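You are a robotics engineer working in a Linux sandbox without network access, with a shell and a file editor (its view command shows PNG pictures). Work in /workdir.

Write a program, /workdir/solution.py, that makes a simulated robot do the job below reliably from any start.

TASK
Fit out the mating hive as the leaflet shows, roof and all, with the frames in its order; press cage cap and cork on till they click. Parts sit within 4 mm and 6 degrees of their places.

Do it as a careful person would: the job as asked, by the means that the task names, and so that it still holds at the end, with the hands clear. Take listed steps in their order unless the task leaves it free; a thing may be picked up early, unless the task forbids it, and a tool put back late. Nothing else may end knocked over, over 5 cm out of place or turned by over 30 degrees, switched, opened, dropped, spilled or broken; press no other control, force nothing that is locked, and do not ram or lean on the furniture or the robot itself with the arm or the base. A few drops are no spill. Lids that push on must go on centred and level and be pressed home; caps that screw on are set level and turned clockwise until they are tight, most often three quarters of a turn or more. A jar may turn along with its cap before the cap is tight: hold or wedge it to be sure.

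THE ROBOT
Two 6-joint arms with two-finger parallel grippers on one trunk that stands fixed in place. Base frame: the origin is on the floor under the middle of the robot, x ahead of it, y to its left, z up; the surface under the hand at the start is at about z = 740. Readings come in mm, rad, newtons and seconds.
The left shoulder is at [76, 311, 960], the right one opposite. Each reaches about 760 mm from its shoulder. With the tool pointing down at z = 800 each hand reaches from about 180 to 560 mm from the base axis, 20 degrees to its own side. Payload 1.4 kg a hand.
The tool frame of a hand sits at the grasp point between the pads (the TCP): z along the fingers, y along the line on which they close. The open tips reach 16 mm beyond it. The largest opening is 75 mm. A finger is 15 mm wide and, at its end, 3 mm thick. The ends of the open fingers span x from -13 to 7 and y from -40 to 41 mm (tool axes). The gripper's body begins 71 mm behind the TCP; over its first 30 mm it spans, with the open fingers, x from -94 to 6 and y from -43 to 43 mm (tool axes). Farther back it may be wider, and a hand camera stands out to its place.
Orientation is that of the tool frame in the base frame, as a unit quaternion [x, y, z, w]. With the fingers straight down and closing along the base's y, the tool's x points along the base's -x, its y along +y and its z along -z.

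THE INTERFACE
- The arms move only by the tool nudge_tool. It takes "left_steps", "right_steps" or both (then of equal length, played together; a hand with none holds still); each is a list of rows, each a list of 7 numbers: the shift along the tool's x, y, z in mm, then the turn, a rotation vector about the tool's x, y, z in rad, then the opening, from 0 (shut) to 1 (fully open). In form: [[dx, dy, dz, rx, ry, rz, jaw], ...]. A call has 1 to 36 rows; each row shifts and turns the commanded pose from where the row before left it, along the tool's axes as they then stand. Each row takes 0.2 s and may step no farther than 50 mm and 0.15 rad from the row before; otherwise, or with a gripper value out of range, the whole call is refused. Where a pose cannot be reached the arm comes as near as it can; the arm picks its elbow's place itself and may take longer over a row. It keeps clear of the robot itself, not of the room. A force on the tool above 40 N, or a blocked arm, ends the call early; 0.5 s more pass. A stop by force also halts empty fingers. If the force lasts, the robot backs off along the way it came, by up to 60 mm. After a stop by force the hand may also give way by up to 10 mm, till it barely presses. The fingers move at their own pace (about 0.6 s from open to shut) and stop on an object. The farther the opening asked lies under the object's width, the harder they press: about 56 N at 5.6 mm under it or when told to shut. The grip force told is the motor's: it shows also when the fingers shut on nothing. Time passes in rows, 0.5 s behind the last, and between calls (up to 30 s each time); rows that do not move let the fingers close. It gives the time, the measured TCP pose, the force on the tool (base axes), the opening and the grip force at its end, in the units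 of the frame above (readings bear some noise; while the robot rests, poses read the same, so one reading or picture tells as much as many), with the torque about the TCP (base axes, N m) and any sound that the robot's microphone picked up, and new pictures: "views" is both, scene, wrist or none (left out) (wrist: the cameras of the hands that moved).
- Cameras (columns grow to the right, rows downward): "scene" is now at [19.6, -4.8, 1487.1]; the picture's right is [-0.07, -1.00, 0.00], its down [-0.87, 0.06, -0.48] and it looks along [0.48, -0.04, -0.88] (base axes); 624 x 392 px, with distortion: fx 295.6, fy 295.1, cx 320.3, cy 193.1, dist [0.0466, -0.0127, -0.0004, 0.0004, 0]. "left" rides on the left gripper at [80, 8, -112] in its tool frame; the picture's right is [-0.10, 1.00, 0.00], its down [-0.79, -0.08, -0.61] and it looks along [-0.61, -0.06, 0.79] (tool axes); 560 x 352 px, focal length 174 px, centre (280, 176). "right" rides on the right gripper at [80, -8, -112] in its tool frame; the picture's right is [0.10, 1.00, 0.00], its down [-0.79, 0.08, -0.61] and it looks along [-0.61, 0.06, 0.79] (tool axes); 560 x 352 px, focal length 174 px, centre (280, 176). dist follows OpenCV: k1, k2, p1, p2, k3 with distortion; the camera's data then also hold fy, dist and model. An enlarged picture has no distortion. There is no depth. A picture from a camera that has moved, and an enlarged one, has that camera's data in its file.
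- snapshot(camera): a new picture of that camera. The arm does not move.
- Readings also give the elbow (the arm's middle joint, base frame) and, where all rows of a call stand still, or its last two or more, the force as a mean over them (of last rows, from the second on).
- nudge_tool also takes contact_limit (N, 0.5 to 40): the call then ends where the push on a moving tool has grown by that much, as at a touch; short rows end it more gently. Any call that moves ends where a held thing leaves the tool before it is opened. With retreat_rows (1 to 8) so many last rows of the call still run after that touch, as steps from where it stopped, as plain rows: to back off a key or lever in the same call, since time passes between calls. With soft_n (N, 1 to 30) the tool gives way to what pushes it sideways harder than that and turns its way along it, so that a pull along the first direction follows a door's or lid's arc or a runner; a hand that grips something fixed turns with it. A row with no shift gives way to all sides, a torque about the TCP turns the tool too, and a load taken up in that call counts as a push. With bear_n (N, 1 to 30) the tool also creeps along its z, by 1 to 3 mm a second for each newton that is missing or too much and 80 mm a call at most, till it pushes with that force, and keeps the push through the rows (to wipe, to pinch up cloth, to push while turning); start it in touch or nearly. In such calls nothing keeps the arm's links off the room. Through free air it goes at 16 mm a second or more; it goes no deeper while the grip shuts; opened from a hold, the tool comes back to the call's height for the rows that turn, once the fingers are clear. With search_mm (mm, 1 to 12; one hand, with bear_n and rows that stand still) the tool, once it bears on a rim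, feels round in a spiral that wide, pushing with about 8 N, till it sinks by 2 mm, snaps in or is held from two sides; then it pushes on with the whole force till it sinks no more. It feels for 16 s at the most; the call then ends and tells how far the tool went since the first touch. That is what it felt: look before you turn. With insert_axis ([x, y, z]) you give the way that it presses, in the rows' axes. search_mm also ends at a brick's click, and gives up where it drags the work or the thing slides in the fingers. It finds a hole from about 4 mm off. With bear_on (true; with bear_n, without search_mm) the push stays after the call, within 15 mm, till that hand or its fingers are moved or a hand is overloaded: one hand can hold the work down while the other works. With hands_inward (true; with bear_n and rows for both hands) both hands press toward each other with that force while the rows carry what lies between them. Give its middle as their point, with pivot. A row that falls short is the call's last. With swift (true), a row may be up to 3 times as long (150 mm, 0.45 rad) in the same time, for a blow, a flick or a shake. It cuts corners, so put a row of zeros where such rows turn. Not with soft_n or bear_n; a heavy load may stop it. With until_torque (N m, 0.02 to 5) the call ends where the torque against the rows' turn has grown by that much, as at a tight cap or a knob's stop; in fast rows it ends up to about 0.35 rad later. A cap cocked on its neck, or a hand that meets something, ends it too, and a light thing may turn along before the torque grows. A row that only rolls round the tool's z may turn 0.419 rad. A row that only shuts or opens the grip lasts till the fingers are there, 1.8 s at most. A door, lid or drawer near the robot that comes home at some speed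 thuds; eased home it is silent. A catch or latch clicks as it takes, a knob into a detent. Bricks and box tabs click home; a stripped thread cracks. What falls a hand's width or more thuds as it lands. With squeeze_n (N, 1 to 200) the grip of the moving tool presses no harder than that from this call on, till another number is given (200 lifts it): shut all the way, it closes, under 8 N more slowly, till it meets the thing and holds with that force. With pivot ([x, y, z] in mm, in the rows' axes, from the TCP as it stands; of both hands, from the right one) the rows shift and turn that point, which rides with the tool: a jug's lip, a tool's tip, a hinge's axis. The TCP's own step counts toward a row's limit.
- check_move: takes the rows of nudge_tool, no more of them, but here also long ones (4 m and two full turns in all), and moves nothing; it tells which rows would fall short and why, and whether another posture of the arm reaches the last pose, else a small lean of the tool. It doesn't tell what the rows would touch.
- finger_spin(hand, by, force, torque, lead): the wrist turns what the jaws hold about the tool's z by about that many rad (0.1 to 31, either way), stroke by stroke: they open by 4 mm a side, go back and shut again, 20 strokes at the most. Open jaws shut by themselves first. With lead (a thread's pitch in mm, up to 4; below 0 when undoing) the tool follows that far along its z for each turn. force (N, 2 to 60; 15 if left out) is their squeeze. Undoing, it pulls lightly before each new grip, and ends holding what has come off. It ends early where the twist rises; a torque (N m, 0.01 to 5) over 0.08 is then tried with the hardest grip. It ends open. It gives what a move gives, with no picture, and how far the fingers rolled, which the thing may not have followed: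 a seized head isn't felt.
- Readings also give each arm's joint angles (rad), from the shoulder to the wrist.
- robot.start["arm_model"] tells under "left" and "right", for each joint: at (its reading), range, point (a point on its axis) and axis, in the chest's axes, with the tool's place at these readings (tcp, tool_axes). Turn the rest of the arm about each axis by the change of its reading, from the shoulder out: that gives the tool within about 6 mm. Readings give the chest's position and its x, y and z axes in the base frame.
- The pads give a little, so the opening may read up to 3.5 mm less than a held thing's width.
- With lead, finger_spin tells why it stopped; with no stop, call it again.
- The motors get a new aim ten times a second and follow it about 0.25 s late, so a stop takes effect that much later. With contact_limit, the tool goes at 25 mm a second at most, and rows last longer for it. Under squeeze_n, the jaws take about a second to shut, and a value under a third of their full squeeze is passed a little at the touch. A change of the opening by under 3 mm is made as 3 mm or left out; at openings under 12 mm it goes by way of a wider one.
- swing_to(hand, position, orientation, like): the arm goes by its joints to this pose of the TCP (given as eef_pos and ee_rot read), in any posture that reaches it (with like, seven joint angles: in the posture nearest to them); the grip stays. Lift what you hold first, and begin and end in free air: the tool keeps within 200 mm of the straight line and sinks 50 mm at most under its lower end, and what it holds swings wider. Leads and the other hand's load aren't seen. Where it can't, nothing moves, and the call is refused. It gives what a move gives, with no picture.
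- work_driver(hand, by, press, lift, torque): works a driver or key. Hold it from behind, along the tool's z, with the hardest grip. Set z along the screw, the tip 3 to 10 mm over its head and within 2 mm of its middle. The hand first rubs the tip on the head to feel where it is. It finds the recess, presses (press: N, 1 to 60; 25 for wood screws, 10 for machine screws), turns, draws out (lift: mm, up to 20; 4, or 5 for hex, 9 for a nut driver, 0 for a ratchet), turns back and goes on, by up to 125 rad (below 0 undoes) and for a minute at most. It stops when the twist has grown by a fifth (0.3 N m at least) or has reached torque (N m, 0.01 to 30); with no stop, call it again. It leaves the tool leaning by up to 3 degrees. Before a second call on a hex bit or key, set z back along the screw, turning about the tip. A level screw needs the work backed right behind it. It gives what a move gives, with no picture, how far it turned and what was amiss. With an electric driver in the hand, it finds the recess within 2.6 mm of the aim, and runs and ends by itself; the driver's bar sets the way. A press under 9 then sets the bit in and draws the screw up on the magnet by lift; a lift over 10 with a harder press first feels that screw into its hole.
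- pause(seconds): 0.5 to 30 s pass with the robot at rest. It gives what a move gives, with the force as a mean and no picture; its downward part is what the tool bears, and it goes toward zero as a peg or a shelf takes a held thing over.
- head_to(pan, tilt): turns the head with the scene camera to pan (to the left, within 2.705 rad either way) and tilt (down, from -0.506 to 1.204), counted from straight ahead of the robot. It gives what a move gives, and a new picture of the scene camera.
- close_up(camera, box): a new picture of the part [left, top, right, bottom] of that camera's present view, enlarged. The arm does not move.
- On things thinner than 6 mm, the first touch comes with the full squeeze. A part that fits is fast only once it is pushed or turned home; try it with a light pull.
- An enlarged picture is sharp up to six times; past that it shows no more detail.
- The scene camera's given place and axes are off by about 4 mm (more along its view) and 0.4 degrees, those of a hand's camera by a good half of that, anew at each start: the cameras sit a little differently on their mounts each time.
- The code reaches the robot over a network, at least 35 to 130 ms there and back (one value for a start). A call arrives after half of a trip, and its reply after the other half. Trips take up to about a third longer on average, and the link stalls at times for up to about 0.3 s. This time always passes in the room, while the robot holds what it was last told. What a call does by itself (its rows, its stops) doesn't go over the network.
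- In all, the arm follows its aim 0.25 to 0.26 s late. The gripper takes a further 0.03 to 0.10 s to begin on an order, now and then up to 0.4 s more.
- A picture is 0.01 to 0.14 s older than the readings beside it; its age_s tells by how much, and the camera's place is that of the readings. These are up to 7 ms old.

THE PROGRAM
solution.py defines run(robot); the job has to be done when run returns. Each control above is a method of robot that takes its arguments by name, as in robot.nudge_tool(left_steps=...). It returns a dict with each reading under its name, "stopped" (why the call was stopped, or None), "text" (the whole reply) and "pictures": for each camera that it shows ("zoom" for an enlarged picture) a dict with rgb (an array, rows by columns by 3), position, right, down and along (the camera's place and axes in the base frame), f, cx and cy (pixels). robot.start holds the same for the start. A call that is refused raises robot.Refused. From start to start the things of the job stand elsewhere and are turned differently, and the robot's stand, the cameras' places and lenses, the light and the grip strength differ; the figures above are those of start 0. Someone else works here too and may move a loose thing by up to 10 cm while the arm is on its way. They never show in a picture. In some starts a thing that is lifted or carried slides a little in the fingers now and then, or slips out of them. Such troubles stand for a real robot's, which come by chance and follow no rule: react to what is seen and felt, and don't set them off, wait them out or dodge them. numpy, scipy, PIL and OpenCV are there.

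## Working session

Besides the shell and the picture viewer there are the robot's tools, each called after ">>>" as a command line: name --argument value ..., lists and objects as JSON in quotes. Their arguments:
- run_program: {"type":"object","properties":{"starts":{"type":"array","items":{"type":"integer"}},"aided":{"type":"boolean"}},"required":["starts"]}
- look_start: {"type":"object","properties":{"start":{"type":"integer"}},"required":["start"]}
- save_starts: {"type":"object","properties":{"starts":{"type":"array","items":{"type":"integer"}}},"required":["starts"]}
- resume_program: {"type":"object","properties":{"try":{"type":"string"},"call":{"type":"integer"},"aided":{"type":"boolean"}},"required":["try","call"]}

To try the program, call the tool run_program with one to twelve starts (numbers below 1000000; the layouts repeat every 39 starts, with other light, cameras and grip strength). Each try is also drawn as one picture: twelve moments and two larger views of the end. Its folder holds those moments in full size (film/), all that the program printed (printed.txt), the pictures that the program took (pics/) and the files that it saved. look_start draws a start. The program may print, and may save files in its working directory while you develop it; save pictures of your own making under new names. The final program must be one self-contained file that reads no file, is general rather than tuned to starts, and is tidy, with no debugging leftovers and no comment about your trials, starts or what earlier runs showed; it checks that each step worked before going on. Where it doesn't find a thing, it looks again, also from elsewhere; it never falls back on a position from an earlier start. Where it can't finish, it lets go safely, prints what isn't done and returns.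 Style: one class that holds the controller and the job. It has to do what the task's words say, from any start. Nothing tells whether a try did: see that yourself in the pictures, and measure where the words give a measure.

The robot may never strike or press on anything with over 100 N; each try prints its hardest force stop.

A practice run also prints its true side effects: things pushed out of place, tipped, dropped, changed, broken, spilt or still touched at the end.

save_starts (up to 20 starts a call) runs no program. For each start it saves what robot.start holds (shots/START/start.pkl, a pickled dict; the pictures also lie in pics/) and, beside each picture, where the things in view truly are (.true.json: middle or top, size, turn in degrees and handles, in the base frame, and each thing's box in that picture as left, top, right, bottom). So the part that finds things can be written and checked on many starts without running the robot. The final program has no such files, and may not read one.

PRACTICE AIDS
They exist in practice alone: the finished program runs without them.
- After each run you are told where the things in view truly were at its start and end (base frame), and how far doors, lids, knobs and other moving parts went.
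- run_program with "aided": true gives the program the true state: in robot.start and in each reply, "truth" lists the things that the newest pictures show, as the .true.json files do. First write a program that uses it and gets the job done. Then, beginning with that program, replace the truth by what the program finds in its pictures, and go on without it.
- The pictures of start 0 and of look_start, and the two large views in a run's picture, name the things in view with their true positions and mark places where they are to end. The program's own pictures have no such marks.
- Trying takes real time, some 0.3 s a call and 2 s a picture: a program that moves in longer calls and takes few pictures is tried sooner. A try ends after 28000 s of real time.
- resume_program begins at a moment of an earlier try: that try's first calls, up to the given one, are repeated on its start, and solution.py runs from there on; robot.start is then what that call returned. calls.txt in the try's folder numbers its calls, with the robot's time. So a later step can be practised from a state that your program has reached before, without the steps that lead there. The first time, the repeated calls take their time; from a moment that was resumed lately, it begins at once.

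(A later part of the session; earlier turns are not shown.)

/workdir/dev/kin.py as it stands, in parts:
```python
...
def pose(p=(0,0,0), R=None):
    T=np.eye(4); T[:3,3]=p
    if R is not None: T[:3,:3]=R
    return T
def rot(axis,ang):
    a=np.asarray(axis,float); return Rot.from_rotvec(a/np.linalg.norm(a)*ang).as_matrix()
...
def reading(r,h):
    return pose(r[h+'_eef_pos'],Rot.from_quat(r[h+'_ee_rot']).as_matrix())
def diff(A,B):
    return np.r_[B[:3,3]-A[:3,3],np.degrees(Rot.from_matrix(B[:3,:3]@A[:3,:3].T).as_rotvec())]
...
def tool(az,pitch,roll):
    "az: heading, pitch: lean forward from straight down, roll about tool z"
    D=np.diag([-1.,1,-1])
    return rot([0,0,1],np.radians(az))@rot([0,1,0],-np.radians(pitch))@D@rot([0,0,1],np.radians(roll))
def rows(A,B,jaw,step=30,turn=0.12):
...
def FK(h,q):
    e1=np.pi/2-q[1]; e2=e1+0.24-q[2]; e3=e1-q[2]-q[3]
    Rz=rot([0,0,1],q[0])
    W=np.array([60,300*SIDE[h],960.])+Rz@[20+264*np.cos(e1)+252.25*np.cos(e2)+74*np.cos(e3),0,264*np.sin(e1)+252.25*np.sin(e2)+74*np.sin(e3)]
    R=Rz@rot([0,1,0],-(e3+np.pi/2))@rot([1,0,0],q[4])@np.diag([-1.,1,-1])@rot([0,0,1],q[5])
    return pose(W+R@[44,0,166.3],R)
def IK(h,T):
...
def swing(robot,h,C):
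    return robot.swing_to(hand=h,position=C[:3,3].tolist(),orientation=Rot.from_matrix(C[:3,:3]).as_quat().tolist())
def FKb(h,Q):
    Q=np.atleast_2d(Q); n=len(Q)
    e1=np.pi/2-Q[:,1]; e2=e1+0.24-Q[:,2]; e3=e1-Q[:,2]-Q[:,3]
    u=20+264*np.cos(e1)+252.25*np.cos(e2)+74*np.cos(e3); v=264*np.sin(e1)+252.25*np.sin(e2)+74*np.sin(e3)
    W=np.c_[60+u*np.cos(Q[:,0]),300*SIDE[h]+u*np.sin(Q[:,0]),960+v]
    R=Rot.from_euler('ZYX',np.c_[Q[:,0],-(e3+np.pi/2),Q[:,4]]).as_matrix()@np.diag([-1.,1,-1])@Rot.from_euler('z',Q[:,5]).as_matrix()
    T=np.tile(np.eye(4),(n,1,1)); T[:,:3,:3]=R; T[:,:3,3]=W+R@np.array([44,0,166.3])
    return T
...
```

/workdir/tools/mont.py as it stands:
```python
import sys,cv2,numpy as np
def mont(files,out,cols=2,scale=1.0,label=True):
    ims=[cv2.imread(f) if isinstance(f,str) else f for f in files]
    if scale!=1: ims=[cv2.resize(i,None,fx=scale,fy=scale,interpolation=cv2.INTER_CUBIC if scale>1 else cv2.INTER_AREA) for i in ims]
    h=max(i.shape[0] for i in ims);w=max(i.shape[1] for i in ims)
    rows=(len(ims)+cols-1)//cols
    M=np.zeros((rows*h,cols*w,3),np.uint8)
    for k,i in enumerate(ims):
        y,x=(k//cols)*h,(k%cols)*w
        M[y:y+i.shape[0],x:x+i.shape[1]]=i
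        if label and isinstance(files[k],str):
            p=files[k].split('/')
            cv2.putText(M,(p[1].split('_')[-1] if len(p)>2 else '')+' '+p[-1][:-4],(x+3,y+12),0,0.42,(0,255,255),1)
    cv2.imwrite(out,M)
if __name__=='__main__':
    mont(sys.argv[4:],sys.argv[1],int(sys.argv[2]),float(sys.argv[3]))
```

View /workdir/view/a.png

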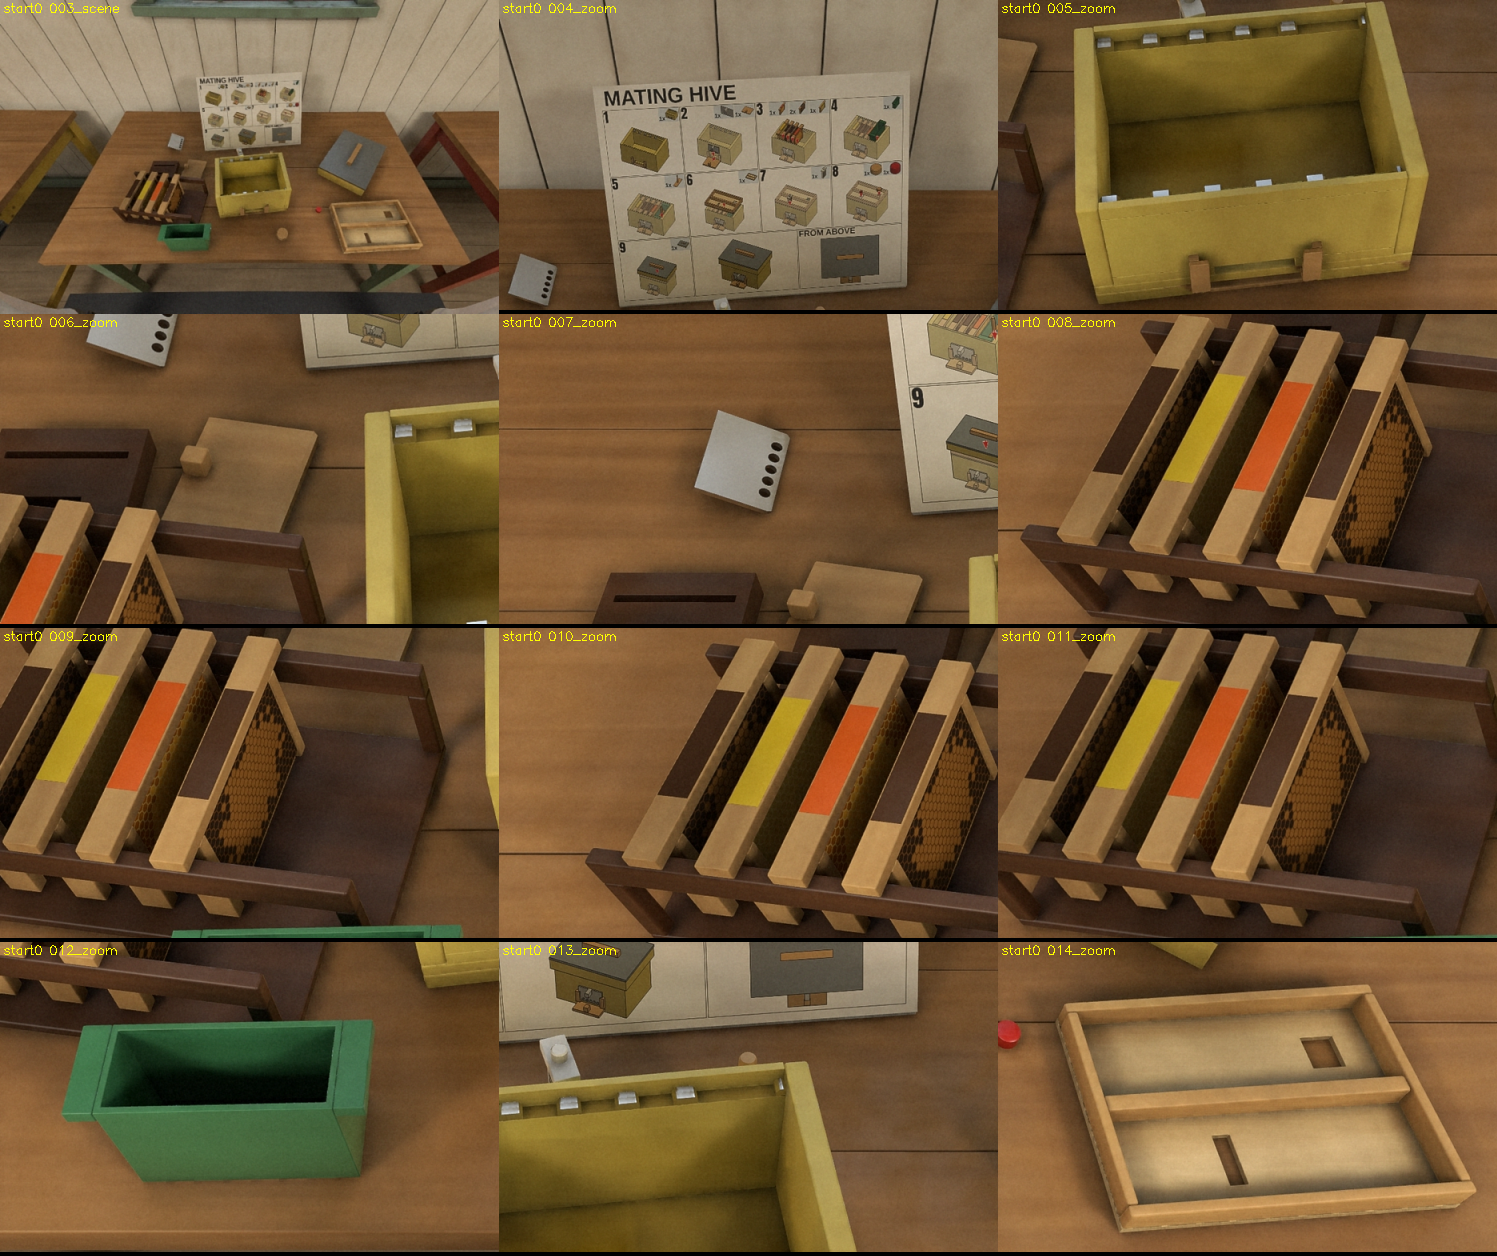

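View /workdir/view/b.png

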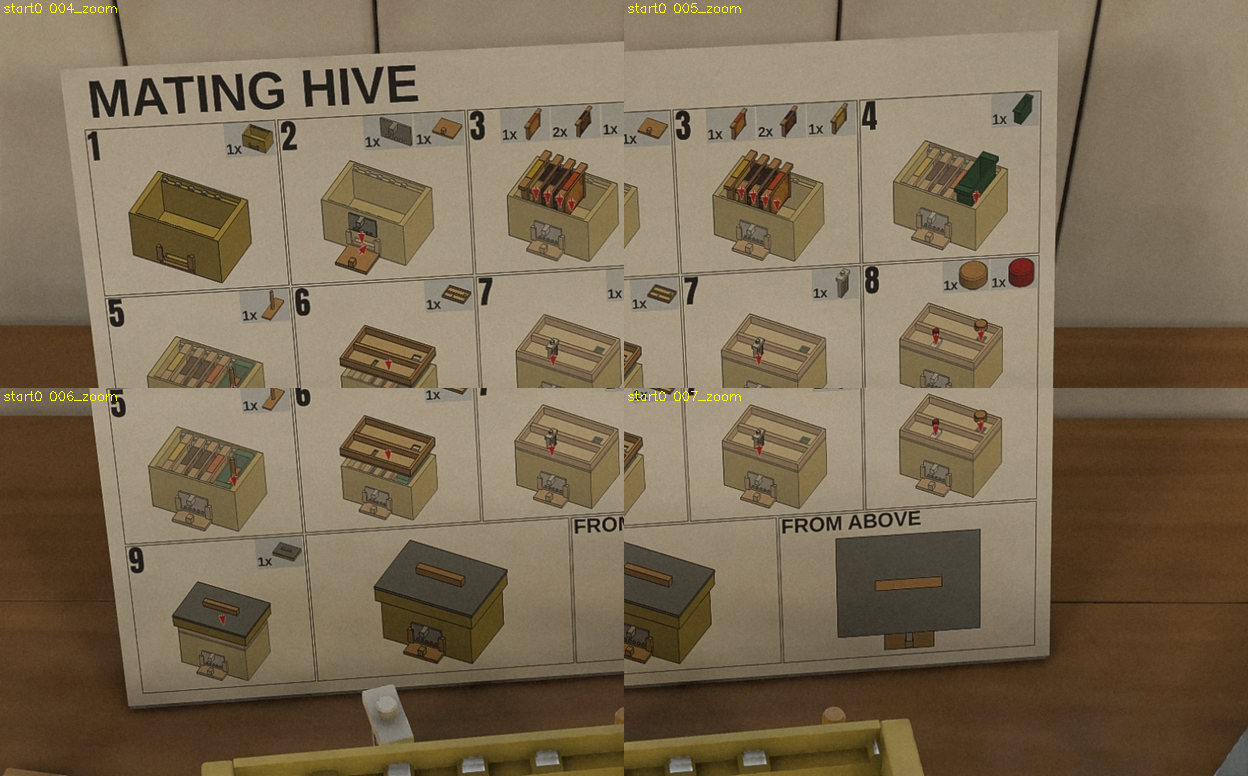

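```bash
cd /workdir && cat runs/007_start0/solution.py; head -c 3500 runs/007_start0/printed.txt; ls runs/007_start0; for s in 0 1 2 3 4 5 6 7 8 9 10 11; do stat -c '%n %y' runs/010_start$s/pics/003_scene.png runs/010_start$s/calls.txt | cut -c1-70; done
```

```text
import sys; sys.path.insert(0,'/workdir/dev')
from kin import *
import pickle
np.set_printoptions(precision=1,suppress=True,linewidth=150)
def run(robot):
    log=[]
    robot.swing_to(hand='right',position=[130,-560,1000],orientation=[0,1,0,0])
    robot.head_to(pan=0,tilt=0.95)
    h='left'
    C=pose([450,150,950],tool(-20,20,0))
    r=robot.swing_to(hand=h,position=C[:3,3].tolist(),orientation=Rot.from_matrix(C[:3,:3]).as_quat().tolist())
    def show(n,r): print(n,'%.1f'%r['time_s'],diff(C,reading(r,h)),np.array(r[h+'_contact_force']),r['stopped'])
    show('swing',r)
    show('pause',robot.pause(seconds=1))
    show('pause',robot.pause(seconds=2))
    for k in range(2): show('zero',robot.nudge_tool(left_steps=[[0,0,0,0,0,0,1]]))
    def mv(d,**kw):
        nonlocal C
        B=pose(d)@C
        r=robot.nudge_tool(left_steps=rows(C,B,1),**kw); C=B
        show(str(d),r); return r
    for ax in range(3):
        for s in [1,1,1,2,2,-1,-1,-1,-2,-2,-2,20,-20]:
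            d=np.zeros(3); d[ax]=s; r=mv(d)
    print(r['text'])
    print(robot.check_move(left_steps=[[-500,0,0,0,0,0,1]])['text'])
    print(diff(reading(r,h),fk(robot.start['arm_model'][h],r[h+'_joint angles'])))
    for (p,R) in [([420,100,1100],tool(0,90,0)),([420,100,1100],tool(0,90,90)),([420,100,1100],tool(0,90,-90)),([400,50,1100],tool(-60,90,0)),([400,50,1100],tool(-60,90,90)),([400,50,1100],tool(-60,90,-90))]:
        C=pose(p,R)
        try:
            r=robot.swing_to(hand=h,position=C[:3,3].tolist(),orientation=Rot.from_matrix(C[:3,:3]).as_quat().tolist())
        except robot.Refused as e: print('refused',e); continue
        r=robot.pause(seconds=1); show('swing',r)
        s=robot.snapshot(camera='scene'); pc=s['pictures']['scene']
        d=(reading(r,h)@[-20,0,-90,1])[:3]-pc['position']
        u,v=pc['cx']+pc['f']*d@pc['right']/(d@pc['along']),pc['cy']+pc['f']*d@pc['down']/(d@pc['along'])
        z=robot.close_up(camera='scene',box=[int(max(0,u-128)),int(max(0,v-80)),int(u+128),int(min(392,v+80))])
        w=robot.snapshot(camera='left')
        log.append((r,z,w))
    pickle.dump(log,open('data.pkl','wb'))
swing 4.4 [-11.1   0.1   0.7   0.7   1.1  -2.6] [-9.2  1.7 -3.5] None
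pause 5.9 [-9.4  0.1  1.1  0.2  0.9 -1.3] [-8.3  3.5 -2.2] None
pause 8.5 [-9.   0.1  1.3  0.1  0.9 -1.2] [-7.8  2.4 -2. ] None
zero 9.2 [-8.9  0.1  1.3  0.1  0.9 -1.2] [-8.   1.9 -2.8] None
zero 10.0 [-8.6 -0.1  1.5  0.1  0.8 -1.2] [-7.2  2.7 -1.5] None
[1. 0. 0.] 10.8 [-8.5 -0.4  2.5 -0.   0.7 -1.2] [-10.4   3.3  -2.6] None
[1. 0. 0.] 11.5 [-9.4 -0.4  2.6 -0.   0.7 -1.2] [-9.   2.8 -3.2] None
[1. 0. 0.] 12.3 [-8.9 -1.2  2.1 -0.   0.6 -1.2] [-8.6  2.5 -2.4] None
[2. 0. 0.] 13.0 [-8.6 -1.8  2.4 -0.2  0.3 -1.2] [-9.5  3.  -3.7] None
[2. 0. 0.] 13.8 [-6.4 -1.9  3.7 -0.3  0.  -1. ] [-8.1  2.4 -3.2] None
[-1.  0.  0.] 14.6 [-5.3 -2.   3.9 -0.3  0.  -1. ] [-7.2  1.5 -2.8] None
[-1.  0.  0.] 15.3 [-4.3 -2.   4.  -0.3  0.  -1. ] [-4.2  0.9 -1.6] None
[-1.  0.  0.] 16.1 [-3.2 -2.   4.1 -0.3  0.  -1. ] [-3.3  1.2 -0.1] None
[-2.  0.  0.] 16.8 [-1.2 -2.1  4.2 -0.3  0.  -1. ] [ 2.4 -1.8  2.1] None
[-2.  0.  0.] 17.6 [-0.2 -1.9  3.5 -0.3  0.1 -1. ] [ 5.  -2.1  3.1] None
[-2.  0.  0.] 18.3 [-1.2 -1.3 -0.4 -0.   0.8 -0.9] [ 5.  -2.1  2.3] None
[20.  0.  0.] 19.1 [-2.4 -2.8  5.5 -0.7 -1.2 -0.4] [-7.6  2.  -2.8] None
[-20.   0.   0.] 19.9 [ -0.6   1.5 -12.2   0.6   2.5  -0.6] [10.4 -2.9  0.5] None
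[0. 1. 0.] 20.6 [-0.5  0.5 -8.3  0.5  1.9 -0.6] [ 7.2 -1.8  0. ] None
[0. 1. 0.] 21.4 [-0.4 -0.2 -8.3  0.4  1.9 -0.5] [ 9.4 -3.7  2.2] None
[0. 1. 0.] 22.1 [-0.1 -0.4 -8.1  0.4  1.8 -0.5] [10.3 -3.8  1.6] None
[0. 2. 0.] 22.9 [-0.1 -2.2 -7.8  0.4  1.8 -0.3] [ 9.5 -3.1  1.5] None
[0. 2. 0.] 23.7 [-1.1 -2.7 -9.1  0.4  1.8 -0.3] [ 8.8 -5.2  1.3] None
[ 0. -1.  0.] 24.4 [-0.9 -1.8 -9.   0.4  1.8 -0.3] [ 9.3 -3.8  1.8] None
[ 0. -1.  0.] 25.2 [-1.1 -0.9 -8.9  0.4  1.8 -0.3] [ 8.5 -4.   1.4] None
[ 0. -1.  0.] 25.9 [-1.1 -0.6 -8.8  0.3  1.8 -0.4] [ 9.5 -4.1  1.1] None
[ 0. -2.  0.] 26.7 [-1.5  1.  -8.9  0.3  1.8 -0.5] [ 5.3 -2.1  0.7] None
[ 0. -2.  0.] 27.4 [-1.9  1.8 -8.8  0.3  1.8 -0.6] [ 5.1 -0.6 -0.7] None
[ 0. -2.  0.] 28.2 [-2.   3.5 -8.9  0.3  1.8 -0.5] [ 2.2  0.9 -1.1] None
[ 0. 20.  0.] 29.0 [-1.7 -1.4 -8.3  0.6  1.8  0.5] [ 9.3 -4.2  2. ] None
[  0. -20.   0.] 29.7 [-5.6  5.2 -7.4  0.4  1.6 -0.7] [-3.4  1.6 -3.1] None
[0. 0. 1.] 30.5 [-4.9  3.5 -7.   0.2  1.4 -0.5] [-4.1  3.2 -2.7] None
[0. 0. 1.] 31.2 [-3.3  3.1 -6.4  0.1  1.  -0.5] [-4.7  1.9 -2.7] None
[0. 0. 1.] 32.0 [-3.3  2.9 -7.3  0.1  1.  -0.5] [-3.7  2.8 -3.8] None
[0. 0. 2.] 32.8 [-1.8  1.8 -6.8 -0.1  0.6 -0.5] [-4.   2.4 -4.3] None
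[0. 0. 2.] 33.5 [-1.4  2.  -7.6 -0.2  0.5 -0.5] [-4.8  2.9 -4.4] None
[ 0.  0. -1.] 34.3 [-0.5  1.6 -4.3 -0.3  0.3 -0.5] [-2.8  2.  -3.3] None
[ 0.  0. -1.] 35.0 [-0.4  1.5 -3.3 -0.3  0.3 -0.5] [-1.2  1.4 -2.5] None
[ 0.  0. -1.] 35.8 [-0.4  1.5 -2.3 -0.3  0.3 -0.5] [-1.   1.5 -1.1] None
[ 0.  0. -2.] 36.6 [-0.4  1.4 -0.3 -0.3  0.3 -0.5] [0.2 1.3 0.1] None
[ 0.  0. -2.] 37.3 [-0.4  1.2  1.6 -0.3  0.3 -0.5] [2.5 0.1 1.5] None
[ 0.  0. -2.] 38.1 [-0.2  1.2  3.6 -0.3  0.3 -0.5] [ 3.5 -1.2  2.6] None
[ 0.  0. 20.] 38.8 [ 1.9  0.3 -5.9 -0.5 -0.3 -0.5] [-3.4  2.1 -3.1] None
[  0.   0. -20.] 39.6 [-3.2  2.1  1.6  0.   0.9 -0.5] [ 3.9 -0.4  2.8] None
time_s: 39.6
left_eef_pos: [444.8, 150.1, 949.6]
left_ee_rot: [0.175, 0.97, -0.032, 0.163]
left_contact_force: [3.9, -0.4, 2.8]
left_ft_torque: [0.04, 0.1, -0.13]
left_opening: 74.9
left_finger_force: 0.0
left_joint angles: [0.37, 0.405, 0.0, 1.454, 0.949, 1.569, 0.012]
left_elbow: [176.0, 255.1, 1203.1]
right_eef_pos: [129.5, -562.4, 998.7]
right_ee_rot: [0.calls.txt
data.pkl
film
film.png
pics
printed.txt
solution.py
runs/010_start0/pics/003_scene.png 1970-01-01 00:00:00.000000000 +0000
runs/010_start0/calls.txt 1970-01-01 00:00:00.000000000 +0000
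runs/010_start1/pics/003_scene.png 1970-01-01 00:00:00.000000000 +0000
runs/010_start1/calls.txt 1970-01-01 00:00:00.000000000 +0000
runs/010_start2/pics/003_scene.png 1970-01-01 00:00:00.000000000 +0000
runs/010_start2/calls.txt 1970-01-01 00:00:00.000000000 +0000
runs/010_start3/pics/003_scene.png 1970-01-01 00:00:00.000000000 +0000
runs/010_start3/calls.txt 1970-01-01 00:00:00.000000000 +0000
runs/010_start4/pics/003_scene.png 1970-01-01 00:00:00.000000000 +0000
runs/010_start4/calls.txt 1970-01-01 00:00:00.000000000 +0000
runs/010_start5/pics/003_scene.png 1970-01-01 00:00:00.000000000 +0000
runs/010_start5/calls.txt 1970-01-01 00:00:00.000000000 +0000
runs/010_start6/pics/003_scene.png 1970-01-01 00:00:00.000000000 +0000
runs/010_start6/calls.txt 1970-01-01 00:00:00.000000000 +0000
runs/010_start7/pics/003_scene.png 1970-01-01 00:00:00.000000000 +0000
runs/010_start7/calls.txt 1970-01-01 00:00:00.000000000 +0000
runs/010_start8/pics/003_scene.png 1970-01-01 00:00:00.000000000 +0000
runs/010_start8/calls.txt 1970-01-01 00:00:00.000000000 +0000
runs/010_start9/pics/003_scene.png 1970-01-01 00:00:00.000000000 +0000
runs/010_start9/calls.txt 1970-01-01 00:00:00.000000000 +0000
runs/010_start10/pics/003_scene.png 1970-01-01 00:00:00.000000000 +000
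runs/010_start10/calls.txt 1970-01-01 00:00:00.000000000 +0000
runs/010_start11/pics/003_scene.png 1970-01-01 00:00:00.000000000 +000
runs/010_start11/calls.txt 1970-01-01 00:00:00.000000000 +0000
```

```bash
cd /workdir && python3 tools/mont.py view/a.png 5 0.5 $(for s in 1 2 3 4 5 6 7 8 9 10 12 13 14 15 16 17 19 20 21 23; do echo shots/$s/pics/000_scene.png; done)
```

```text
(no output)
```

View /workdir/view/a.png

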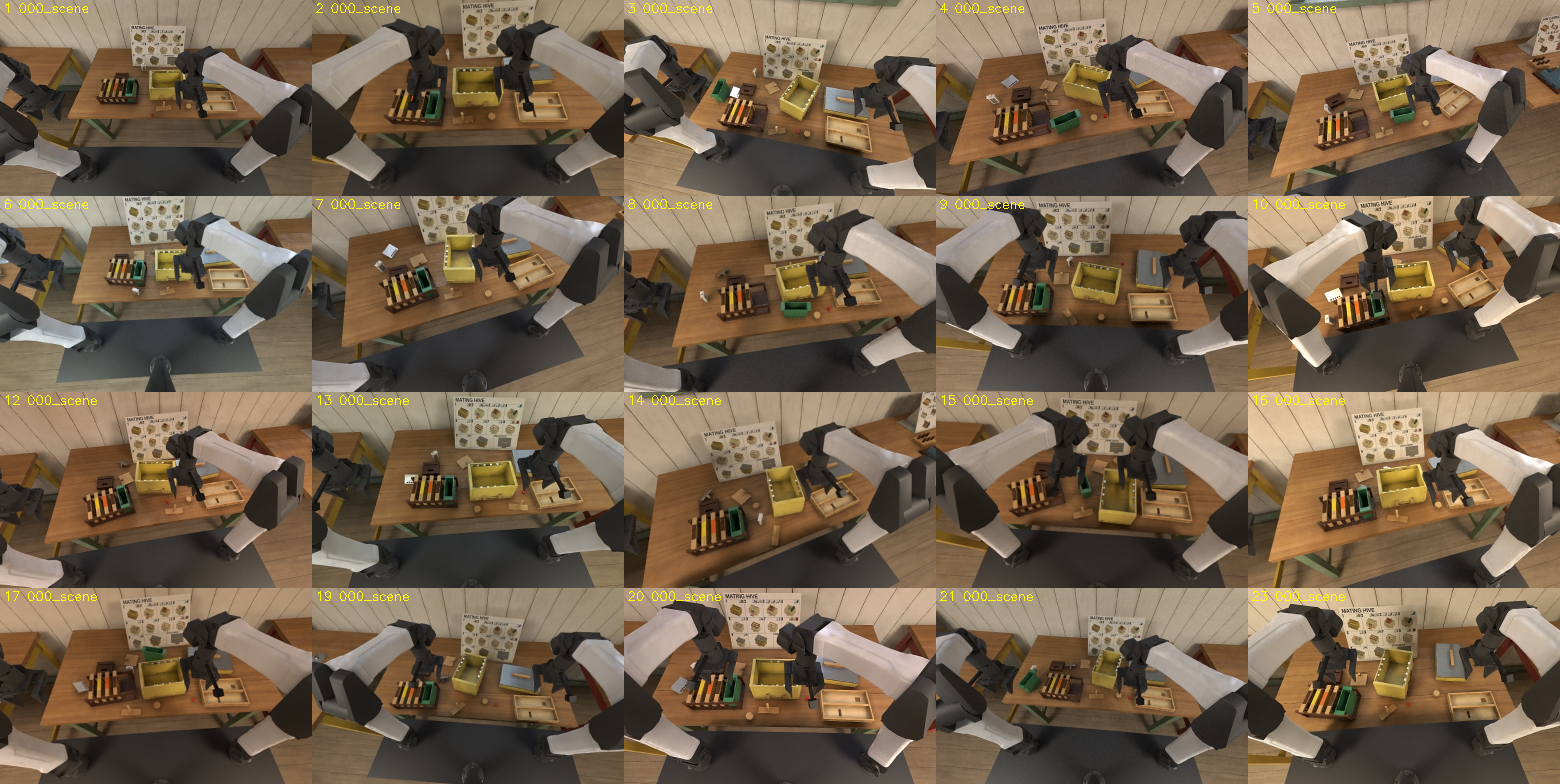

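```bash
cd /workdir && cat > solution.py <<'EOF'
import sys; sys.path.insert(0,'/workdir/dev')
from kin import *
import pickle
np.set_printoptions(precision=2,suppress=True,linewidth=150)
def run(robot):
    log=[]; rng=np.random.default_rng(0)
    robot.swing_to(hand='right',position=[130,-560,1000],orientation=[0,1,0,0])
    sc=robot.head_to(pan=0,tilt=0.95)
    h='left'
    C=pose([420,60,1000],tool(-30,15,0)); r=swing(robot,h,C); q=IK(h,C)[0]
    def to(q2,tag,n=None,tail=0,**kw):
        nonlocal C,q
        n=n or int(max(1,np.ceil(np.abs(q2-q).max()/0.04))); R=[]
        for T in FKb(h,np.linspace(q,q2,n+1)[1:]): R+=rows(C,T,1); C=T
        r=robot.nudge_tool(**{h+'_steps':R+[[0,0,0,0,0,0,1]]*tail},**kw); q=q2
        log.append((tag,h,q.copy(),r)); return r
    q0=q.copy()
    for j in range(6):
        e=np.eye(6)[j]
        for s in (1,-1):
            to(q0+s*0.12*e,'out'); to(q0,'back'); to(q0,'rest',tail=3,views='wrist')
        st=0.003 if j<3 else 0.008
        for k in range(14): to(q-st*e,'fine%d'%j)
        to(q0,'back')
    for k in range(60):
        to(q0+rng.uniform(-1,1,6)*[.3,.2,.2,.3,.5,.8]+[0,0,-.15,0,0,0],'rand',tail=0); to(q,'rest',tail=2)
    for amp in (1,1,1,1,1,1):
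        qt=q0+rng.uniform(-1,1,6)*0.1; to(qt,'pre')
        A=np.array([.02,.03,.04,.05,.04,.04]); R=[]
        for k in range(10):
            T=FK(h,qt+A*(-1)**k*(1-k/9)); R+=rows(C,T,1,50,.15); C=T
        log.append(('dither',h,qt.copy(),robot.nudge_tool(left_steps=R)))
    robot.swing_to(hand='left',position=[130,560,1000],orientation=[0,1,0,0])
    h='right'
    B=pose([496.5,12.5,740],rot([0,0,1],np.radians(-83)))@pose([0,4.5,0])
    G=pose([111.8,0,118],np.array([[0,1,0],[1,0,0],[0,0,-1.]]).T)
    if not IK(h,B@G)[1]: G=G@pose(R=rot([0,0,1],np.pi))
    C=pose([0,0,80])@B@G; r=swing(robot,h,C)
    def mv(T,jaw,tag,tail=2,**kw):
        nonlocal C
        r=robot.nudge_tool(**{h+'_steps':rows(C,T,jaw,12,0.06)+[[0,0,0,0,0,0,jaw]]*tail},**kw); C=T
        print(tag,diff(C,reading(r,h)),r[h+'_contact_force'],r[h+'_ft_torque'],r[h+'_opening'],r['stopped'],[(t['centre'],t['yaw'],t['tilt']) for t in r.get('truth') or [] if t['name']=='hive box'])
        log.append((tag,h,IK(h,C)[0],r)); return r
    mv(B@G,0.8,'down',views='wrist'); mv(B@G,0,'shut',4,views='both')
    B1=pose([-20,-30,0])@B; mv(B1@G,0,'slide',views='both')
    B2=B1@pose(R=rot([0,0,1],-0.25)); mv(B2@G,0,'turn',views='both')
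    mv(pose([0,0,30])@B2@G,0,'lift',views='both'); mv(pose([0,0,60])@B2@G,0,'lift',views='both')
    B3=pose([-30,-40,0])@B@pose(R=rot([0,0,1],-0.9)); mv(pose([0,0,60])@B3@G,0,'turn',views='both')
    mv(B3@G,0,'set',views='both'); mv(B3@G,0.7,'open',4); mv(pose([0,0,80])@B3@G,0.7,'up',views='both')
    pickle.dump((sc,log),open('data.pkl','wb'))
EOF
```

```text
(no output)
```

>>> run_program --starts '[0]' --aided true

```text
start 0: the program crashed; ended at 126 s after 132 calls; force stops 0; side effects: none; picture: runs/011_start0/film.png
truly, at the start (base frame, mm): hive box middle [496.0, 12.0, 807.0], turned -83.0 degrees; landing board middle [617.0, 245.0, 753.0], turned 170.0 degrees; mouse guard middle [760.0, 351.0, 745.0], turned -179.0 degrees; foundation frame middle [457.0, 357.0, 797.0], turned -97.0 degrees; brood frame middle [447.0, 278.0, 797.0], turned -97.0 degrees; brood frame middle [462.0, 397.0, 797.0], turned -97.0 degrees; honey frame middle [452.0, 317.0, 797.0], turned -97.0 degrees; frame feeder middle [321.0, 204.0, 787.0], turned 1.0 degrees; feeder float middle [642.0, -65.0, 782.0], turned 1.0 degrees; crown board middle [378.0, -388.0, 755.0], turned -86.0 degrees; queen cage middle [659.0, 61.0, 776.0], turned 108.0 degrees; hive roof middle [653.0, -393.0, 773.0], turned -35.0 degrees; cage cap middle [436.0, -223.0, 746.0], turned 62.0 degrees; feed cork middle [345.0, -88.0, 752.0], turned -13.0 degrees; frame rack middle [451.0, 307.0, 787.0], turned -97.0 degrees; parts block middle [600.0, 360.0, 752.0], turned -90.0 degrees
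truly, at the end (base frame, mm): hive box middle [496.0, 12.0, 807.0], turned -83.0 degrees; landing board middle [617.0, 245.0, 753.0], turned 170.0 degrees; mouse guard middle [760.0, 351.0, 745.0], turned -179.0 degrees; foundation frame middle [457.0, 357.0, 797.0], turned -97.0 degrees; brood frame middle [447.0, 278.0, 797.0], turned -97.0 degrees; brood frame middle [462.0, 397.0, 797.0], turned -97.0 degrees; honey frame middle [452.0, 317.0, 797.0], turned -97.0 degrees; frame feeder middle [321.0, 204.0, 787.0], turned 1.0 degrees; crown board middle [378.0, -388.0, 755.0], turned -86.0 degrees; queen cage middle [659.0, 61.0, 776.0], turned 108.0 degrees; hive roof middle [653.0, -393.0, 773.0], turned -35.0 degrees; cage cap middle [436.0, -223.0, 746.0], turned 62.0 degrees; feed cork middle [345.0, -88.0, 752.0], turned -13.0 degrees
Traceback (most recent call last):
  File "solution.py", line 26, in run
    to(q0+rng.uniform(-1,1,6)*[.3,.2,.2,.3,.5,.8]+[0,0,-.15,0,0,0],'rand',tail=0); to(q,'rest',tail=2)
    ~~^^^^^^^^^^^^^^^^^^^^^^^^^^^^^^^^^^^^^^^^^^^^^^^^^^^^^^^^^^^^^^^^^^^^^^^^^^^
  File "solution.py", line 15, in to
    r=robot.nudge_tool(**{h+'_steps':R+[[0,0,0,0,0,0,1]]*tail},**kw); q=q2
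Refused: the rows must be a list of 1 to 36 entries
```

```bash
ls /workdir/runs | tail -2
```

```text
010_start9
011_start0
```

```bash
cd /workdir && python3 - <<'EOF'
s=open('solution.py').read()
s=s.replace("n=n or int(max(1,np.ceil(np.abs(q2-q).max()/0.04))); R=[]","n=n or int(min(28,max(1,np.ceil(np.abs(q2-q).max()/0.04)))); R=[]").replace("R+=rows(C,T,1); C=T","R+=rows(C,T,1,50,.15); C=T")
s=s.replace("def run(robot):\n    log=[]; rng","def run(robot):\n    log=[]\n    try: go(robot,log)\n    finally: pickle.dump(log,open('data.pkl','wb'))\ndef go(robot,log):\n    rng").replace("    pickle.dump((sc,log),open('data.pkl','wb'))\n","").replace("sc=robot.head_to(pan=0,tilt=0.95)","log.append(robot.head_to(pan=0,tilt=0.95))")
s=s.replace("rows(C,T,jaw,12,0.06)","rows(C,T,jaw,12,0.06)[:32]")
open('solution.py','w').write(s)
EOF
```

```text
(no output)
```

>>> run_program --starts '[0]' --aided true

```text
start 0: the program crashed; ended at 449 s after 263 calls; force stops 0; side effects: none; picture: runs/012_start0/film.png
truly, at the start (base frame, mm): hive box middle [496.0, 12.0, 807.0], turned -83.0 degrees; landing board middle [617.0, 245.0, 753.0], turned 170.0 degrees; mouse guard middle [760.0, 351.0, 745.0], turned -179.0 degrees; foundation frame middle [457.0, 357.0, 797.0], turned -97.0 degrees; brood frame middle [447.0, 278.0, 797.0], turned -97.0 degrees; brood frame middle [462.0, 397.0, 797.0], turned -97.0 degrees; honey frame middle [452.0, 317.0, 797.0], turned -97.0 degrees; frame feeder middle [321.0, 204.0, 787.0], turned 1.0 degrees; feeder float middle [642.0, -65.0, 782.0], turned 1.0 degrees; crown board middle [378.0, -388.0, 755.0], turned -86.0 degrees; queen cage middle [659.0, 61.0, 776.0], turned 108.0 degrees;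 hive roof middle [653.0, -393.0, 773.0], turned -35.0 degrees; cage cap middle [436.0, -223.0, 746.0], turned 62.0 degrees; feed cork middle [345.0, -88.0, 752.0], turned -13.0 degrees; frame rack middle [451.0, 307.0, 787.0], turned -97.0 degrees; parts block middle [600.0, 360.0, 752.0], turned -90.0 degrees
truly, at the end (base frame, mm): hive box middle [496.0, 12.0, 807.0], turned -83.0 degrees; landing board middle [617.0, 245.0, 753.0], turned 170.0 degrees; mouse guard middle [760.0, 351.0, 745.0], turned -179.0 degrees; foundation frame middle [457.0, 357.0, 797.0], turned -97.0 degrees; brood frame middle [447.0, 278.0, 797.0], turned -97.0 degrees; brood frame middle [462.0, 397.0, 797.0], turned -97.0 degrees; honey frame middle [452.0, 317.0, 797.0], turned -97.0 degrees; frame feeder middle [321.0, 204.0, 787.0], turned 1.0 degrees; crown board middle [378.0, -388.0, 755.0], turned -86.0 degrees; queen cage middle [659.0, 61.0, 776.0], turned 108.0 degrees; hive roof middle [653.0, -393.0, 773.0], turned -35.0 degrees; cage cap middle [436.0, -223.0, 746.0], turned 62.0 degrees; feed cork middle [345.0, -88.0, 752.0], turned -13.0 degrees
Traceback (most recent call last):
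  File "solution.py", line 7, in run
    try: go(robot,log)
         ~~^^^^^^^^^^^
  File "solution.py", line 42, in go
    C=pose([0,0,80])@B@G; r=swing(robot,h,C)
                            ~~~~~^^^^^^^^^^^
  File "/workdir/dev/kin.py", line 73, in swing
    return robot.swing_to(hand=h,position=C[:3,3].tolist(),orientation=Rot.from_matrix(C[:3,:3]).as_quat().tolist())
           ~~~~~~~~~~~~~~^^^^^^^^^^^^^^^^^^^^^^^^^^^^^^^^^^^^^^^^^^^^^^^^^^^^^^^^^^^^^^^^^^^^^^^^^^^^^^^^^^^^^^^^^^^
Refused: it found no way there; nothing moved
```

```bash
cat /workdir/runs/012_start0/printed.txt
```

```text
Traceback (most recent call last):
  File "solution.py", line 7, in run
    try: go(robot,log)
         ~~^^^^^^^^^^^
  File "solution.py", line 42, in go
    C=pose([0,0,80])@B@G; r=swing(robot,h,C)
                            ~~~~~^^^^^^^^^^^
  File "/workdir/dev/kin.py", line 73, in swing
    return robot.swing_to(hand=h,position=C[:3,3].tolist(),orientation=Rot.from_matrix(C[:3,:3]).as_quat().tolist())
           ~~~~~~~~~~~~~~^^^^^^^^^^^^^^^^^^^^^^^^^^^^^^^^^^^^^^^^^^^^^^^^^^^^^^^^^^^^^^^^^^^^^^^^^^^^^^^^^^^^^^^^^^^
Refused: it found no way there; nothing moved
```

```bash
cd /workdir && cat > tools/fr.py <<'EOF'
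import sys; sys.path.insert(0,'/workdir/dev')
from kin import *
import pickle
np.set_printoptions(precision=2,suppress=True,linewidth=170)
log=pickle.load(open('runs/012_start0/data.pkl','rb'))[1:]
def Jac(h,q):
    T=FK(h,q); return np.array([diff(T,FK(h,q+1e-5*e))*np.r_[[1e-3]*3,[np.pi/180]*3]/1e-5 for e in np.eye(6)]).T
E=[];TA=[]
for tag,h,q,r in log:
    qr=IK(h,reading(r,h))[0]; e=np.degrees(qr-q); tau=Jac(h,qr).T@np.r_[r[h+'_contact_force'],r[h+'_ft_torque']]
    E.append(np.radians(e)); TA.append(tau)
E=np.array(E);TA=np.array(TA); tags=[l[0] for l in log]
for j in range(6):
    A=np.c_[E[:,j],np.ones(len(E))]; x=np.linalg.lstsq(A,TA[:,j],rcond=None)[0]; print(j,x,(A@x-TA[:,j]).std())
for j in range(6):
    i=j*21
    print('j',j,'out/back/rest',np.degrees(E[i:i+6,j]),'fine pos',np.degrees(np.array([E[k,j]+log[k][2][j]-log[i+5][2][j] for k in range(i+6,i+20)])))
i0=tags.index('rand')
for k in range(i0,i0+40,2):
    print(np.degrees(log[k][2]-log[k-1][2]).round(0),np.degrees(E[k]),np.degrees(E[k+1]-E[k]))
for k in range(len(log)):
    if tags[k]=='dither': print('dither',np.degrees(E[k-1]),np.degrees(E[k]),diff(FK('left',log[k][2]),reading(log[k][3],'left')))
EOF
python3 tools/fr.py
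```

```text
0 [15.28  0.  ] 0.42827835718069907
1 [-5.28 -0.17] 1.0198480037410171
2 [ 2.24 -0.02] 1.7822418009269205
3 [3.02 0.29] 1.5316704787722004
4 [ 3.54 -0.  ] 0.1508353510472241
5 [ 0.08 -0.02] 0.14683806266231633
j 0 out/back/rest [-0.36  0.12  0.09  0.22 -0.08 -0.05] fine pos [-0.08 -0.2  -0.33 -0.4  -0.44 -0.57 -0.71 -0.97 -1.09 -1.2  -1.35 -1.54 -1.79 -1.87]
j 1 out/back/rest [-1.89  1.84  1.81  1.09 -1.09 -0.94] fine pos [-1.   -0.97 -1.   -1.   -1.04 -1.04 -1.   -1.04 -1.03 -0.96 -1.   -1.   -1.01 -0.98]
j 2 out/back/rest [-0.46  1.22  1.14  0.75 -0.38 -0.47] fine pos [-0.03 -0.09 -0.3  -0.2  -0.61 -0.61 -0.76 -0.59 -0.56 -0.65 -0.55 -0.89 -0.79 -1.33]
j 3 out/back/rest [-1.66  0.77  0.56  1.09 -1.66 -1.15] fine pos [-1.2  -1.12 -1.07 -1.13 -1.53 -2.66 -2.82 -2.84 -3.96 -4.26 -4.28 -5.06 -5.41 -5.65]
j 4 out/back/rest [-1.49  1.39  1.03  1.28 -1.5  -1.12] fine pos [-1.12 -1.11 -1.23 -1.22 -1.51 -1.61 -2.08 -2.55 -3.22 -3.69 -4.22 -4.58 -5.05 -5.53]
j 5 out/back/rest [-1.11  1.58  1.    1.81 -0.93 -0.43] fine pos [-0.45 -0.45 -0.56 -0.56 -1.15 -1.61 -2.11 -2.79 -2.87 -3.43 -4.02 -4.56 -5.1  -5.23]
[  5.  -5. -19. -17.  18.  38.] [-0.36 -0.74  5.27 -1.22 -1.44 -1.27] [-0.01 -0.13 -0.19 -0.19  0.29  0.52]
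[ -1.  11.  12.  32.   0. -83.] [ 0.35 -2.97  2.69 -6.09 -0.89  4.41] [ 0.01 -0.1   0.21 -0.17 -0.07 -0.12]
[  9. -16.   4. -26.   3.  49.] [ 0.27 -0.07  2.32 -2.5  -3.48  1.63] [-0.05 -0.08  0.17 -0.34  0.19  0.33]
[-19.   9. -16.  -2. -11.  10.] [ 0.43 -6.15  9.2  -3.81 -1.27  1.4 ] [ 0.01  0.05 -0.09 -0.21 -0.17  0.24]
[11. -1. 22. 29.  1.  0.] [-0.33 -3.28  3.37 -6.83 -0.97  2.85] [ 0.01 -0.06  0.09 -0.05 -0.    0.16]
[  3.   0. -20.  -9.  -9. -31.] [-0.54 -4.08  7.93 -5.11 -0.49  4.22] [ 0.04 -0.02  0.03 -0.09 -0.09 -0.57]
[ -7.  11.  18. -13.   3.   1.] [ 0.09 -2.18  0.32 -2.4  -1.43  2.47] [-0.04 -0.09  0.19 -0.3   0.09  0.09]
[  4. -13. -12.  18. -20.  28.] [-0.39 -2.3   6.34 -5.66  0.24  2.37] [-0.02 -0.11  0.15  0.36 -0.1   0.34]
[-18.  11.   9. -22.  37. -52.] [-0.11 -5.74  6.06 -5.88 -1.57  4.7 ] [-0.06  0.03  0.01 -0.15  0.44 -0.41]
[  9. -16.  -8.  19. -37.  -1.] [-0.42 -4.21  9.75 -6.84  0.69  4.09] [-0.02  0.16 -0.29  0.47 -0.61 -0.11]
[ 2.  1. -8. -7.  4. 57.] [-0.48 -5.73 12.68 -6.45 -2.58  1.72] [-0.02  0.09 -0.25  0.05  0.11  0.55]
[ -7.  17.   6. -16.  19.  23.] [-0.29 -6.46  7.78 -5.9  -1.95  1.71] [ 0.02  0.08  0.01 -0.45  0.32  0.56]
[ 8.  0.  3. 11. -1.  6.] [-0.64 -4.55  5.11 -6.45 -1.19  1.98] [ 0.06  0.13 -0.26  0.82 -0.06  0.44]
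[ 17. -11.   6.   2.  -5. -19.] [-0.4   0.33  1.2  -5.09 -0.56  3.94] [ 0.09 -0.11  0.28 -0.01 -0.52 -0.38]
[-18.   6.  -1.  15. -24.  -5.] [-0.04 -4.53  3.78 -6.03  1.92  4.03] [ 0.01  0.03 -0.03  0.05 -0.36 -0.1 ]
[ 18.   5. -16.  -2.  50.  21.] [-0.5  -3.49  3.51 -5.43 -2.69  2.74] [ 0.03  0.02 -0.05  0.04  0.02 -0.07]
[-27.   0.  20.  -1. -29. -66.] [-0.09 -1.8   4.04 -4.24  2.37  4.07] [-0.05  0.11 -0.19  0.19 -0.1  -0.61]
[ 22.  -1. -14. -10.  -2.  64.] [-0.82 -2.28  2.79 -2.86 -0.29  1.5 ] [ 0.03  0.02 -0.05 -0.06 -0.11  0.53]
[-26.  -4.   8. -18.  16. -84.] [-0.4  -3.2   7.58 -5.94 -1.7   4.61] [-0.07 -0.28  0.59 -0.55  0.54 -1.08]
[25. -5.  7.  1.  7.  5.] [-0.48  0.03  2.11 -5.86 -2.7   2.18] [ 0.08 -0.03  0.03  0.08 -0.1   0.04]
dither [-0.9  -3.69  4.35 -4.01 -0.54  3.47] [-0.75 -2.37  3.88 -5.74  0.2   4.24] [ 7.41 -6.75  2.11 -0.92 -4.69 -4.67]
dither [-0.18 -1.12  2.93 -4.83 -1.08  3.56] [-0.55 -2.74  4.8  -6.45  0.28  4.73] [ 7.89 -4.8   0.38 -0.8  -4.65 -4.9 ]
dither [-0.36 -4.47  6.01 -7.2   2.46  5.06] [-0.81 -3.13  5.37 -6.04  1.32  4.48] [ 5.44 -2.49 -1.9  -0.81 -4.47 -4.99]
dither [-1.14 -2.8   7.91 -6.44 -1.41  5.36] [-0.81 -4.69  7.96 -8.21 -0.56  4.61] [ 2.62 -7.38  3.78 -1.17 -4.6  -5.15]
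dither [-0.97 -3.71  4.49 -7.45  0.75  3.4 ] [-0.67 -2.53  3.32 -5.69  0.15  4.64] [10.03 -7.23  5.73 -1.07 -4.59 -5.09]
dither [-0.55 -1.74  1.58 -6.84  0.27  5.57] [-0.56 -1.76  2.25 -5.5   0.88  4.44] [13.85 -5.83  2.1  -1.05 -4.72 -4.83]
```

```bash
cd /workdir && cat >> tools/fr.py <<'EOF'
print('----')
for j in range(6):
    A=np.c_[E[:i0,j],np.ones(i0)]; x=np.linalg.lstsq(A,TA[:i0,j],rcond=None)[0]; print(j,x,(A@x-TA[:i0,j]).std())
for k in range(i0,i0+10,2): print(np.degrees(log[k][2]),log[k][3]['stopped'],log[k][3]['time_s']-log[k-1][3]['time_s'],log[k][3]['text'].split('head pan')[1][:400])
for k in list(range(0,8))+list(range(21,42))+list(range(42,63,2)): print(tags[k],np.degrees(E[k]),TA[k])
EOF
python3 tools/fr.py | sed -n '/----/,$p'
```

```text
----
0 [36.57 -0.05] 0.23805908338232765
1 [-4.75  0.01] 0.8391804688706056
2 [33.73 -0.12] 1.3631701691058178
3 [3.77 0.36] 1.1207763821198142
4 [ 2.33 -0.05] 0.10677101155982066
5 [ 5.24 -0.01] 0.053968718102522524
[-28.99  29.22  34.98  59.81  18.9   34.27] None 3.9000000000000057 , tilt: [0.0, 0.951]
[-30.03  39.76  46.5   91.39  19.05 -49.15] None 6.099999999999994 , tilt: [0.0, 0.951]
[-21.41  23.81  50.77  65.28  21.76   0.23] None 5.0 , tilt: [0.0, 0.951]
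[-40.58  32.73  34.69  63.52  10.73   9.92] None 2.3999999999999773 , tilt: [0.0, 0.951]
[-29.73  31.83  56.9   92.96  11.59  10.22] None 3.1999999999999886 , tilt: [0.0, 0.951]
out [-0.36 -1.17  0.65 -0.62 -0.66  0.57] [ 0.11 -0.94 -0.84 -0.32 -0.07  0.09]
back [ 0.12 -1.19  0.68 -0.65 -0.68  0.36] [ 0.03  0.78  1.92  1.72 -0.02  0.08]
rest [ 0.09 -1.18  0.65 -0.64 -0.68  0.43] [0.28 0.59 1.87 1.79 0.03 0.09]
out [ 0.22 -0.96  0.31 -0.5  -0.67  0.13] [-0.14  0.37  0.96  0.87 -0.04  0.11]
back [-0.08 -1.16  0.66 -0.67 -0.65  0.4 ] [-0.1  -0.14  0.44  0.64 -0.13  0.  ]
rest [-0.05 -1.18  0.71 -0.7  -0.66  0.43] [-0.42 -0.53  0.12  0.53 -0.22 -0.01]
fine0 [ 0.09 -1.23  0.8  -0.75 -0.65  0.41] [-0.33  0.13  0.61  0.64 -0.16  0.02]
fine0 [ 0.14 -1.17  0.7  -0.69 -0.63  0.4 ] [ 0.45 -0.74 -0.05  0.46  0.13  0.11]
out [-0.33 -1.89  0.99 -0.88 -0.78  0.42] [-0.6  -1.01 -0.69 -0.09 -0.27 -0.01]
back [-0.31  1.84  0.02 -0.33 -0.54  0.31] [-0.11  1.16  0.48 -0.3  -0.1   0.08]
rest [-0.25  1.81  0.02 -0.34 -0.67  0.36] [-0.29  0.86 -0.02 -0.69 -0.14  0.03]
out [-0.34  1.09 -0.47  0.09 -0.5   0.29] [-0.29 -1.47 -2.61 -2.08 -0.15  0.02]
back [-0.36 -1.09  0.2  -0.34 -0.46  0.38] [-0.33 -0.52 -0.01  0.37 -0.18 -0.02]
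rest [-0.32 -0.94 -0.03 -0.15 -0.51  0.41] [-0.08 -0.53  0.09  0.5  -0.09  0.02]
fine1 [-0.32 -0.82  0.08 -0.21 -0.51  0.41] [-0.05  0.8   1.34  1.04 -0.11 -0.01]
fine1 [-0.31 -0.62  0.01 -0.17 -0.5   0.32] [-0.3  -0.14  0.39  0.58 -0.19 -0.01]
fine1 [-0.3  -0.49  0.04 -0.17 -0.5   0.32] [0.07 0.05 0.76 0.85 0.01 0.06]
fine1 [-0.3  -0.31  0.14 -0.17 -0.54  0.32] [-0.41 -1.31 -1.93 -1.34 -0.21 -0.05]
fine1 [-0.3  -0.18  0.21 -0.19 -0.54  0.32] [-0.12 -0.39 -1.   -0.92 -0.08 -0.03]
fine1 [-0.3  -0.01  0.21 -0.19 -0.54  0.32] [-0.05  0.43  0.38  0.13 -0.12  0.01]
fine1 [-0.31  0.2   0.1  -0.12 -0.53  0.31] [-0.13 -0.86 -1.4  -1.06 -0.13 -0.05]
fine1 [-0.23  0.33  0.12 -0.1  -0.56  0.39] [-0.35  0.16  0.04 -0.1  -0.19  0.  ]
fine1 [-0.23  0.52  0.08 -0.07 -0.56  0.39] [ 0.32 -0.17 -0.4  -0.38  0.1   0.05]
fine1 [-0.23  0.76 -0.11  0.04 -0.56  0.38] [ 0.03 -0.92 -2.14 -1.89 -0.04  0.01]
fine1 [-0.23  0.89 -0.04  0.02 -0.56  0.39] [-0.06 -0.19 -0.88 -0.95 -0.09  0.01]
fine1 [-0.23  1.06 -0.04  0.02 -0.56  0.39] [-0.26  0.56  0.01 -0.42 -0.13  0.02]
fine1 [-0.21  1.22 -0.05  0.04 -0.56  0.4 ] [-0.43  1.13  1.08  0.46 -0.22 -0.  ]
fine1 [-0.26  1.42 -0.09  0.05 -0.55  0.36] [-0.01 -1.06 -3.08 -2.93 -0.07  0.  ]
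back [-0.24 -1.01  0.27 -0.17 -0.59  0.37] [-0.6   0.01  0.59  0.71 -0.29 -0.04]
out [-0.24 -0.68 -0.46  0.06 -0.54  0.39] [-0.19 -0.5  -0.51 -0.22 -0.14 -0.03]
rest [-0.23 -0.96  1.14 -0.07 -0.45  0.36] [-0.03  1.43  3.07  2.64 -0.09  0.04]
back [-0.14 -0.92 -0.38 -0.23 -0.64  0.35] [-0.22 -1.24 -0.75 -0.03 -0.11  0.  ]
fine2 [-0.17 -1.04  0.15 -0.43 -0.52  0.34] [-0.29 -0.26  0.49  0.77 -0.14 -0.03]
fine2 [-0.19 -0.86  0.22 -0.19 -0.44  0.33] [-0.12  0.5   1.2   1.1  -0.11  0.03]
fine2 [-0.12 -0.78  0.24 -0.2  -0.5   0.39] [-0.08 -0.28  0.08  0.32 -0.07  0.01]
fine2 [-0.1  -0.69  0.44 -0.05 -0.54  0.4 ] [-0.39  1.1   2.14  1.8  -0.17  0.02]
fine2 [-0.1  -0.82  0.99 -0.23 -0.5   0.41] [-0.04  1.2   2.06  1.63 -0.02  0.06]
fine2 [-0.16 -0.91  1.34 -0.37 -0.42  0.39] [-0.24  1.86  3.42  2.79 -0.17  0.03]
fine2 [-0.15 -0.89  1.44 -0.4  -0.46  0.4 ] [-0.11  1.96  3.18  2.47 -0.12  0.02]
back [-0.11 -0.63 -0.54 -0.08 -0.49  0.29] [-0.2  -1.54 -1.51 -0.73 -0.1  -0.02]
```

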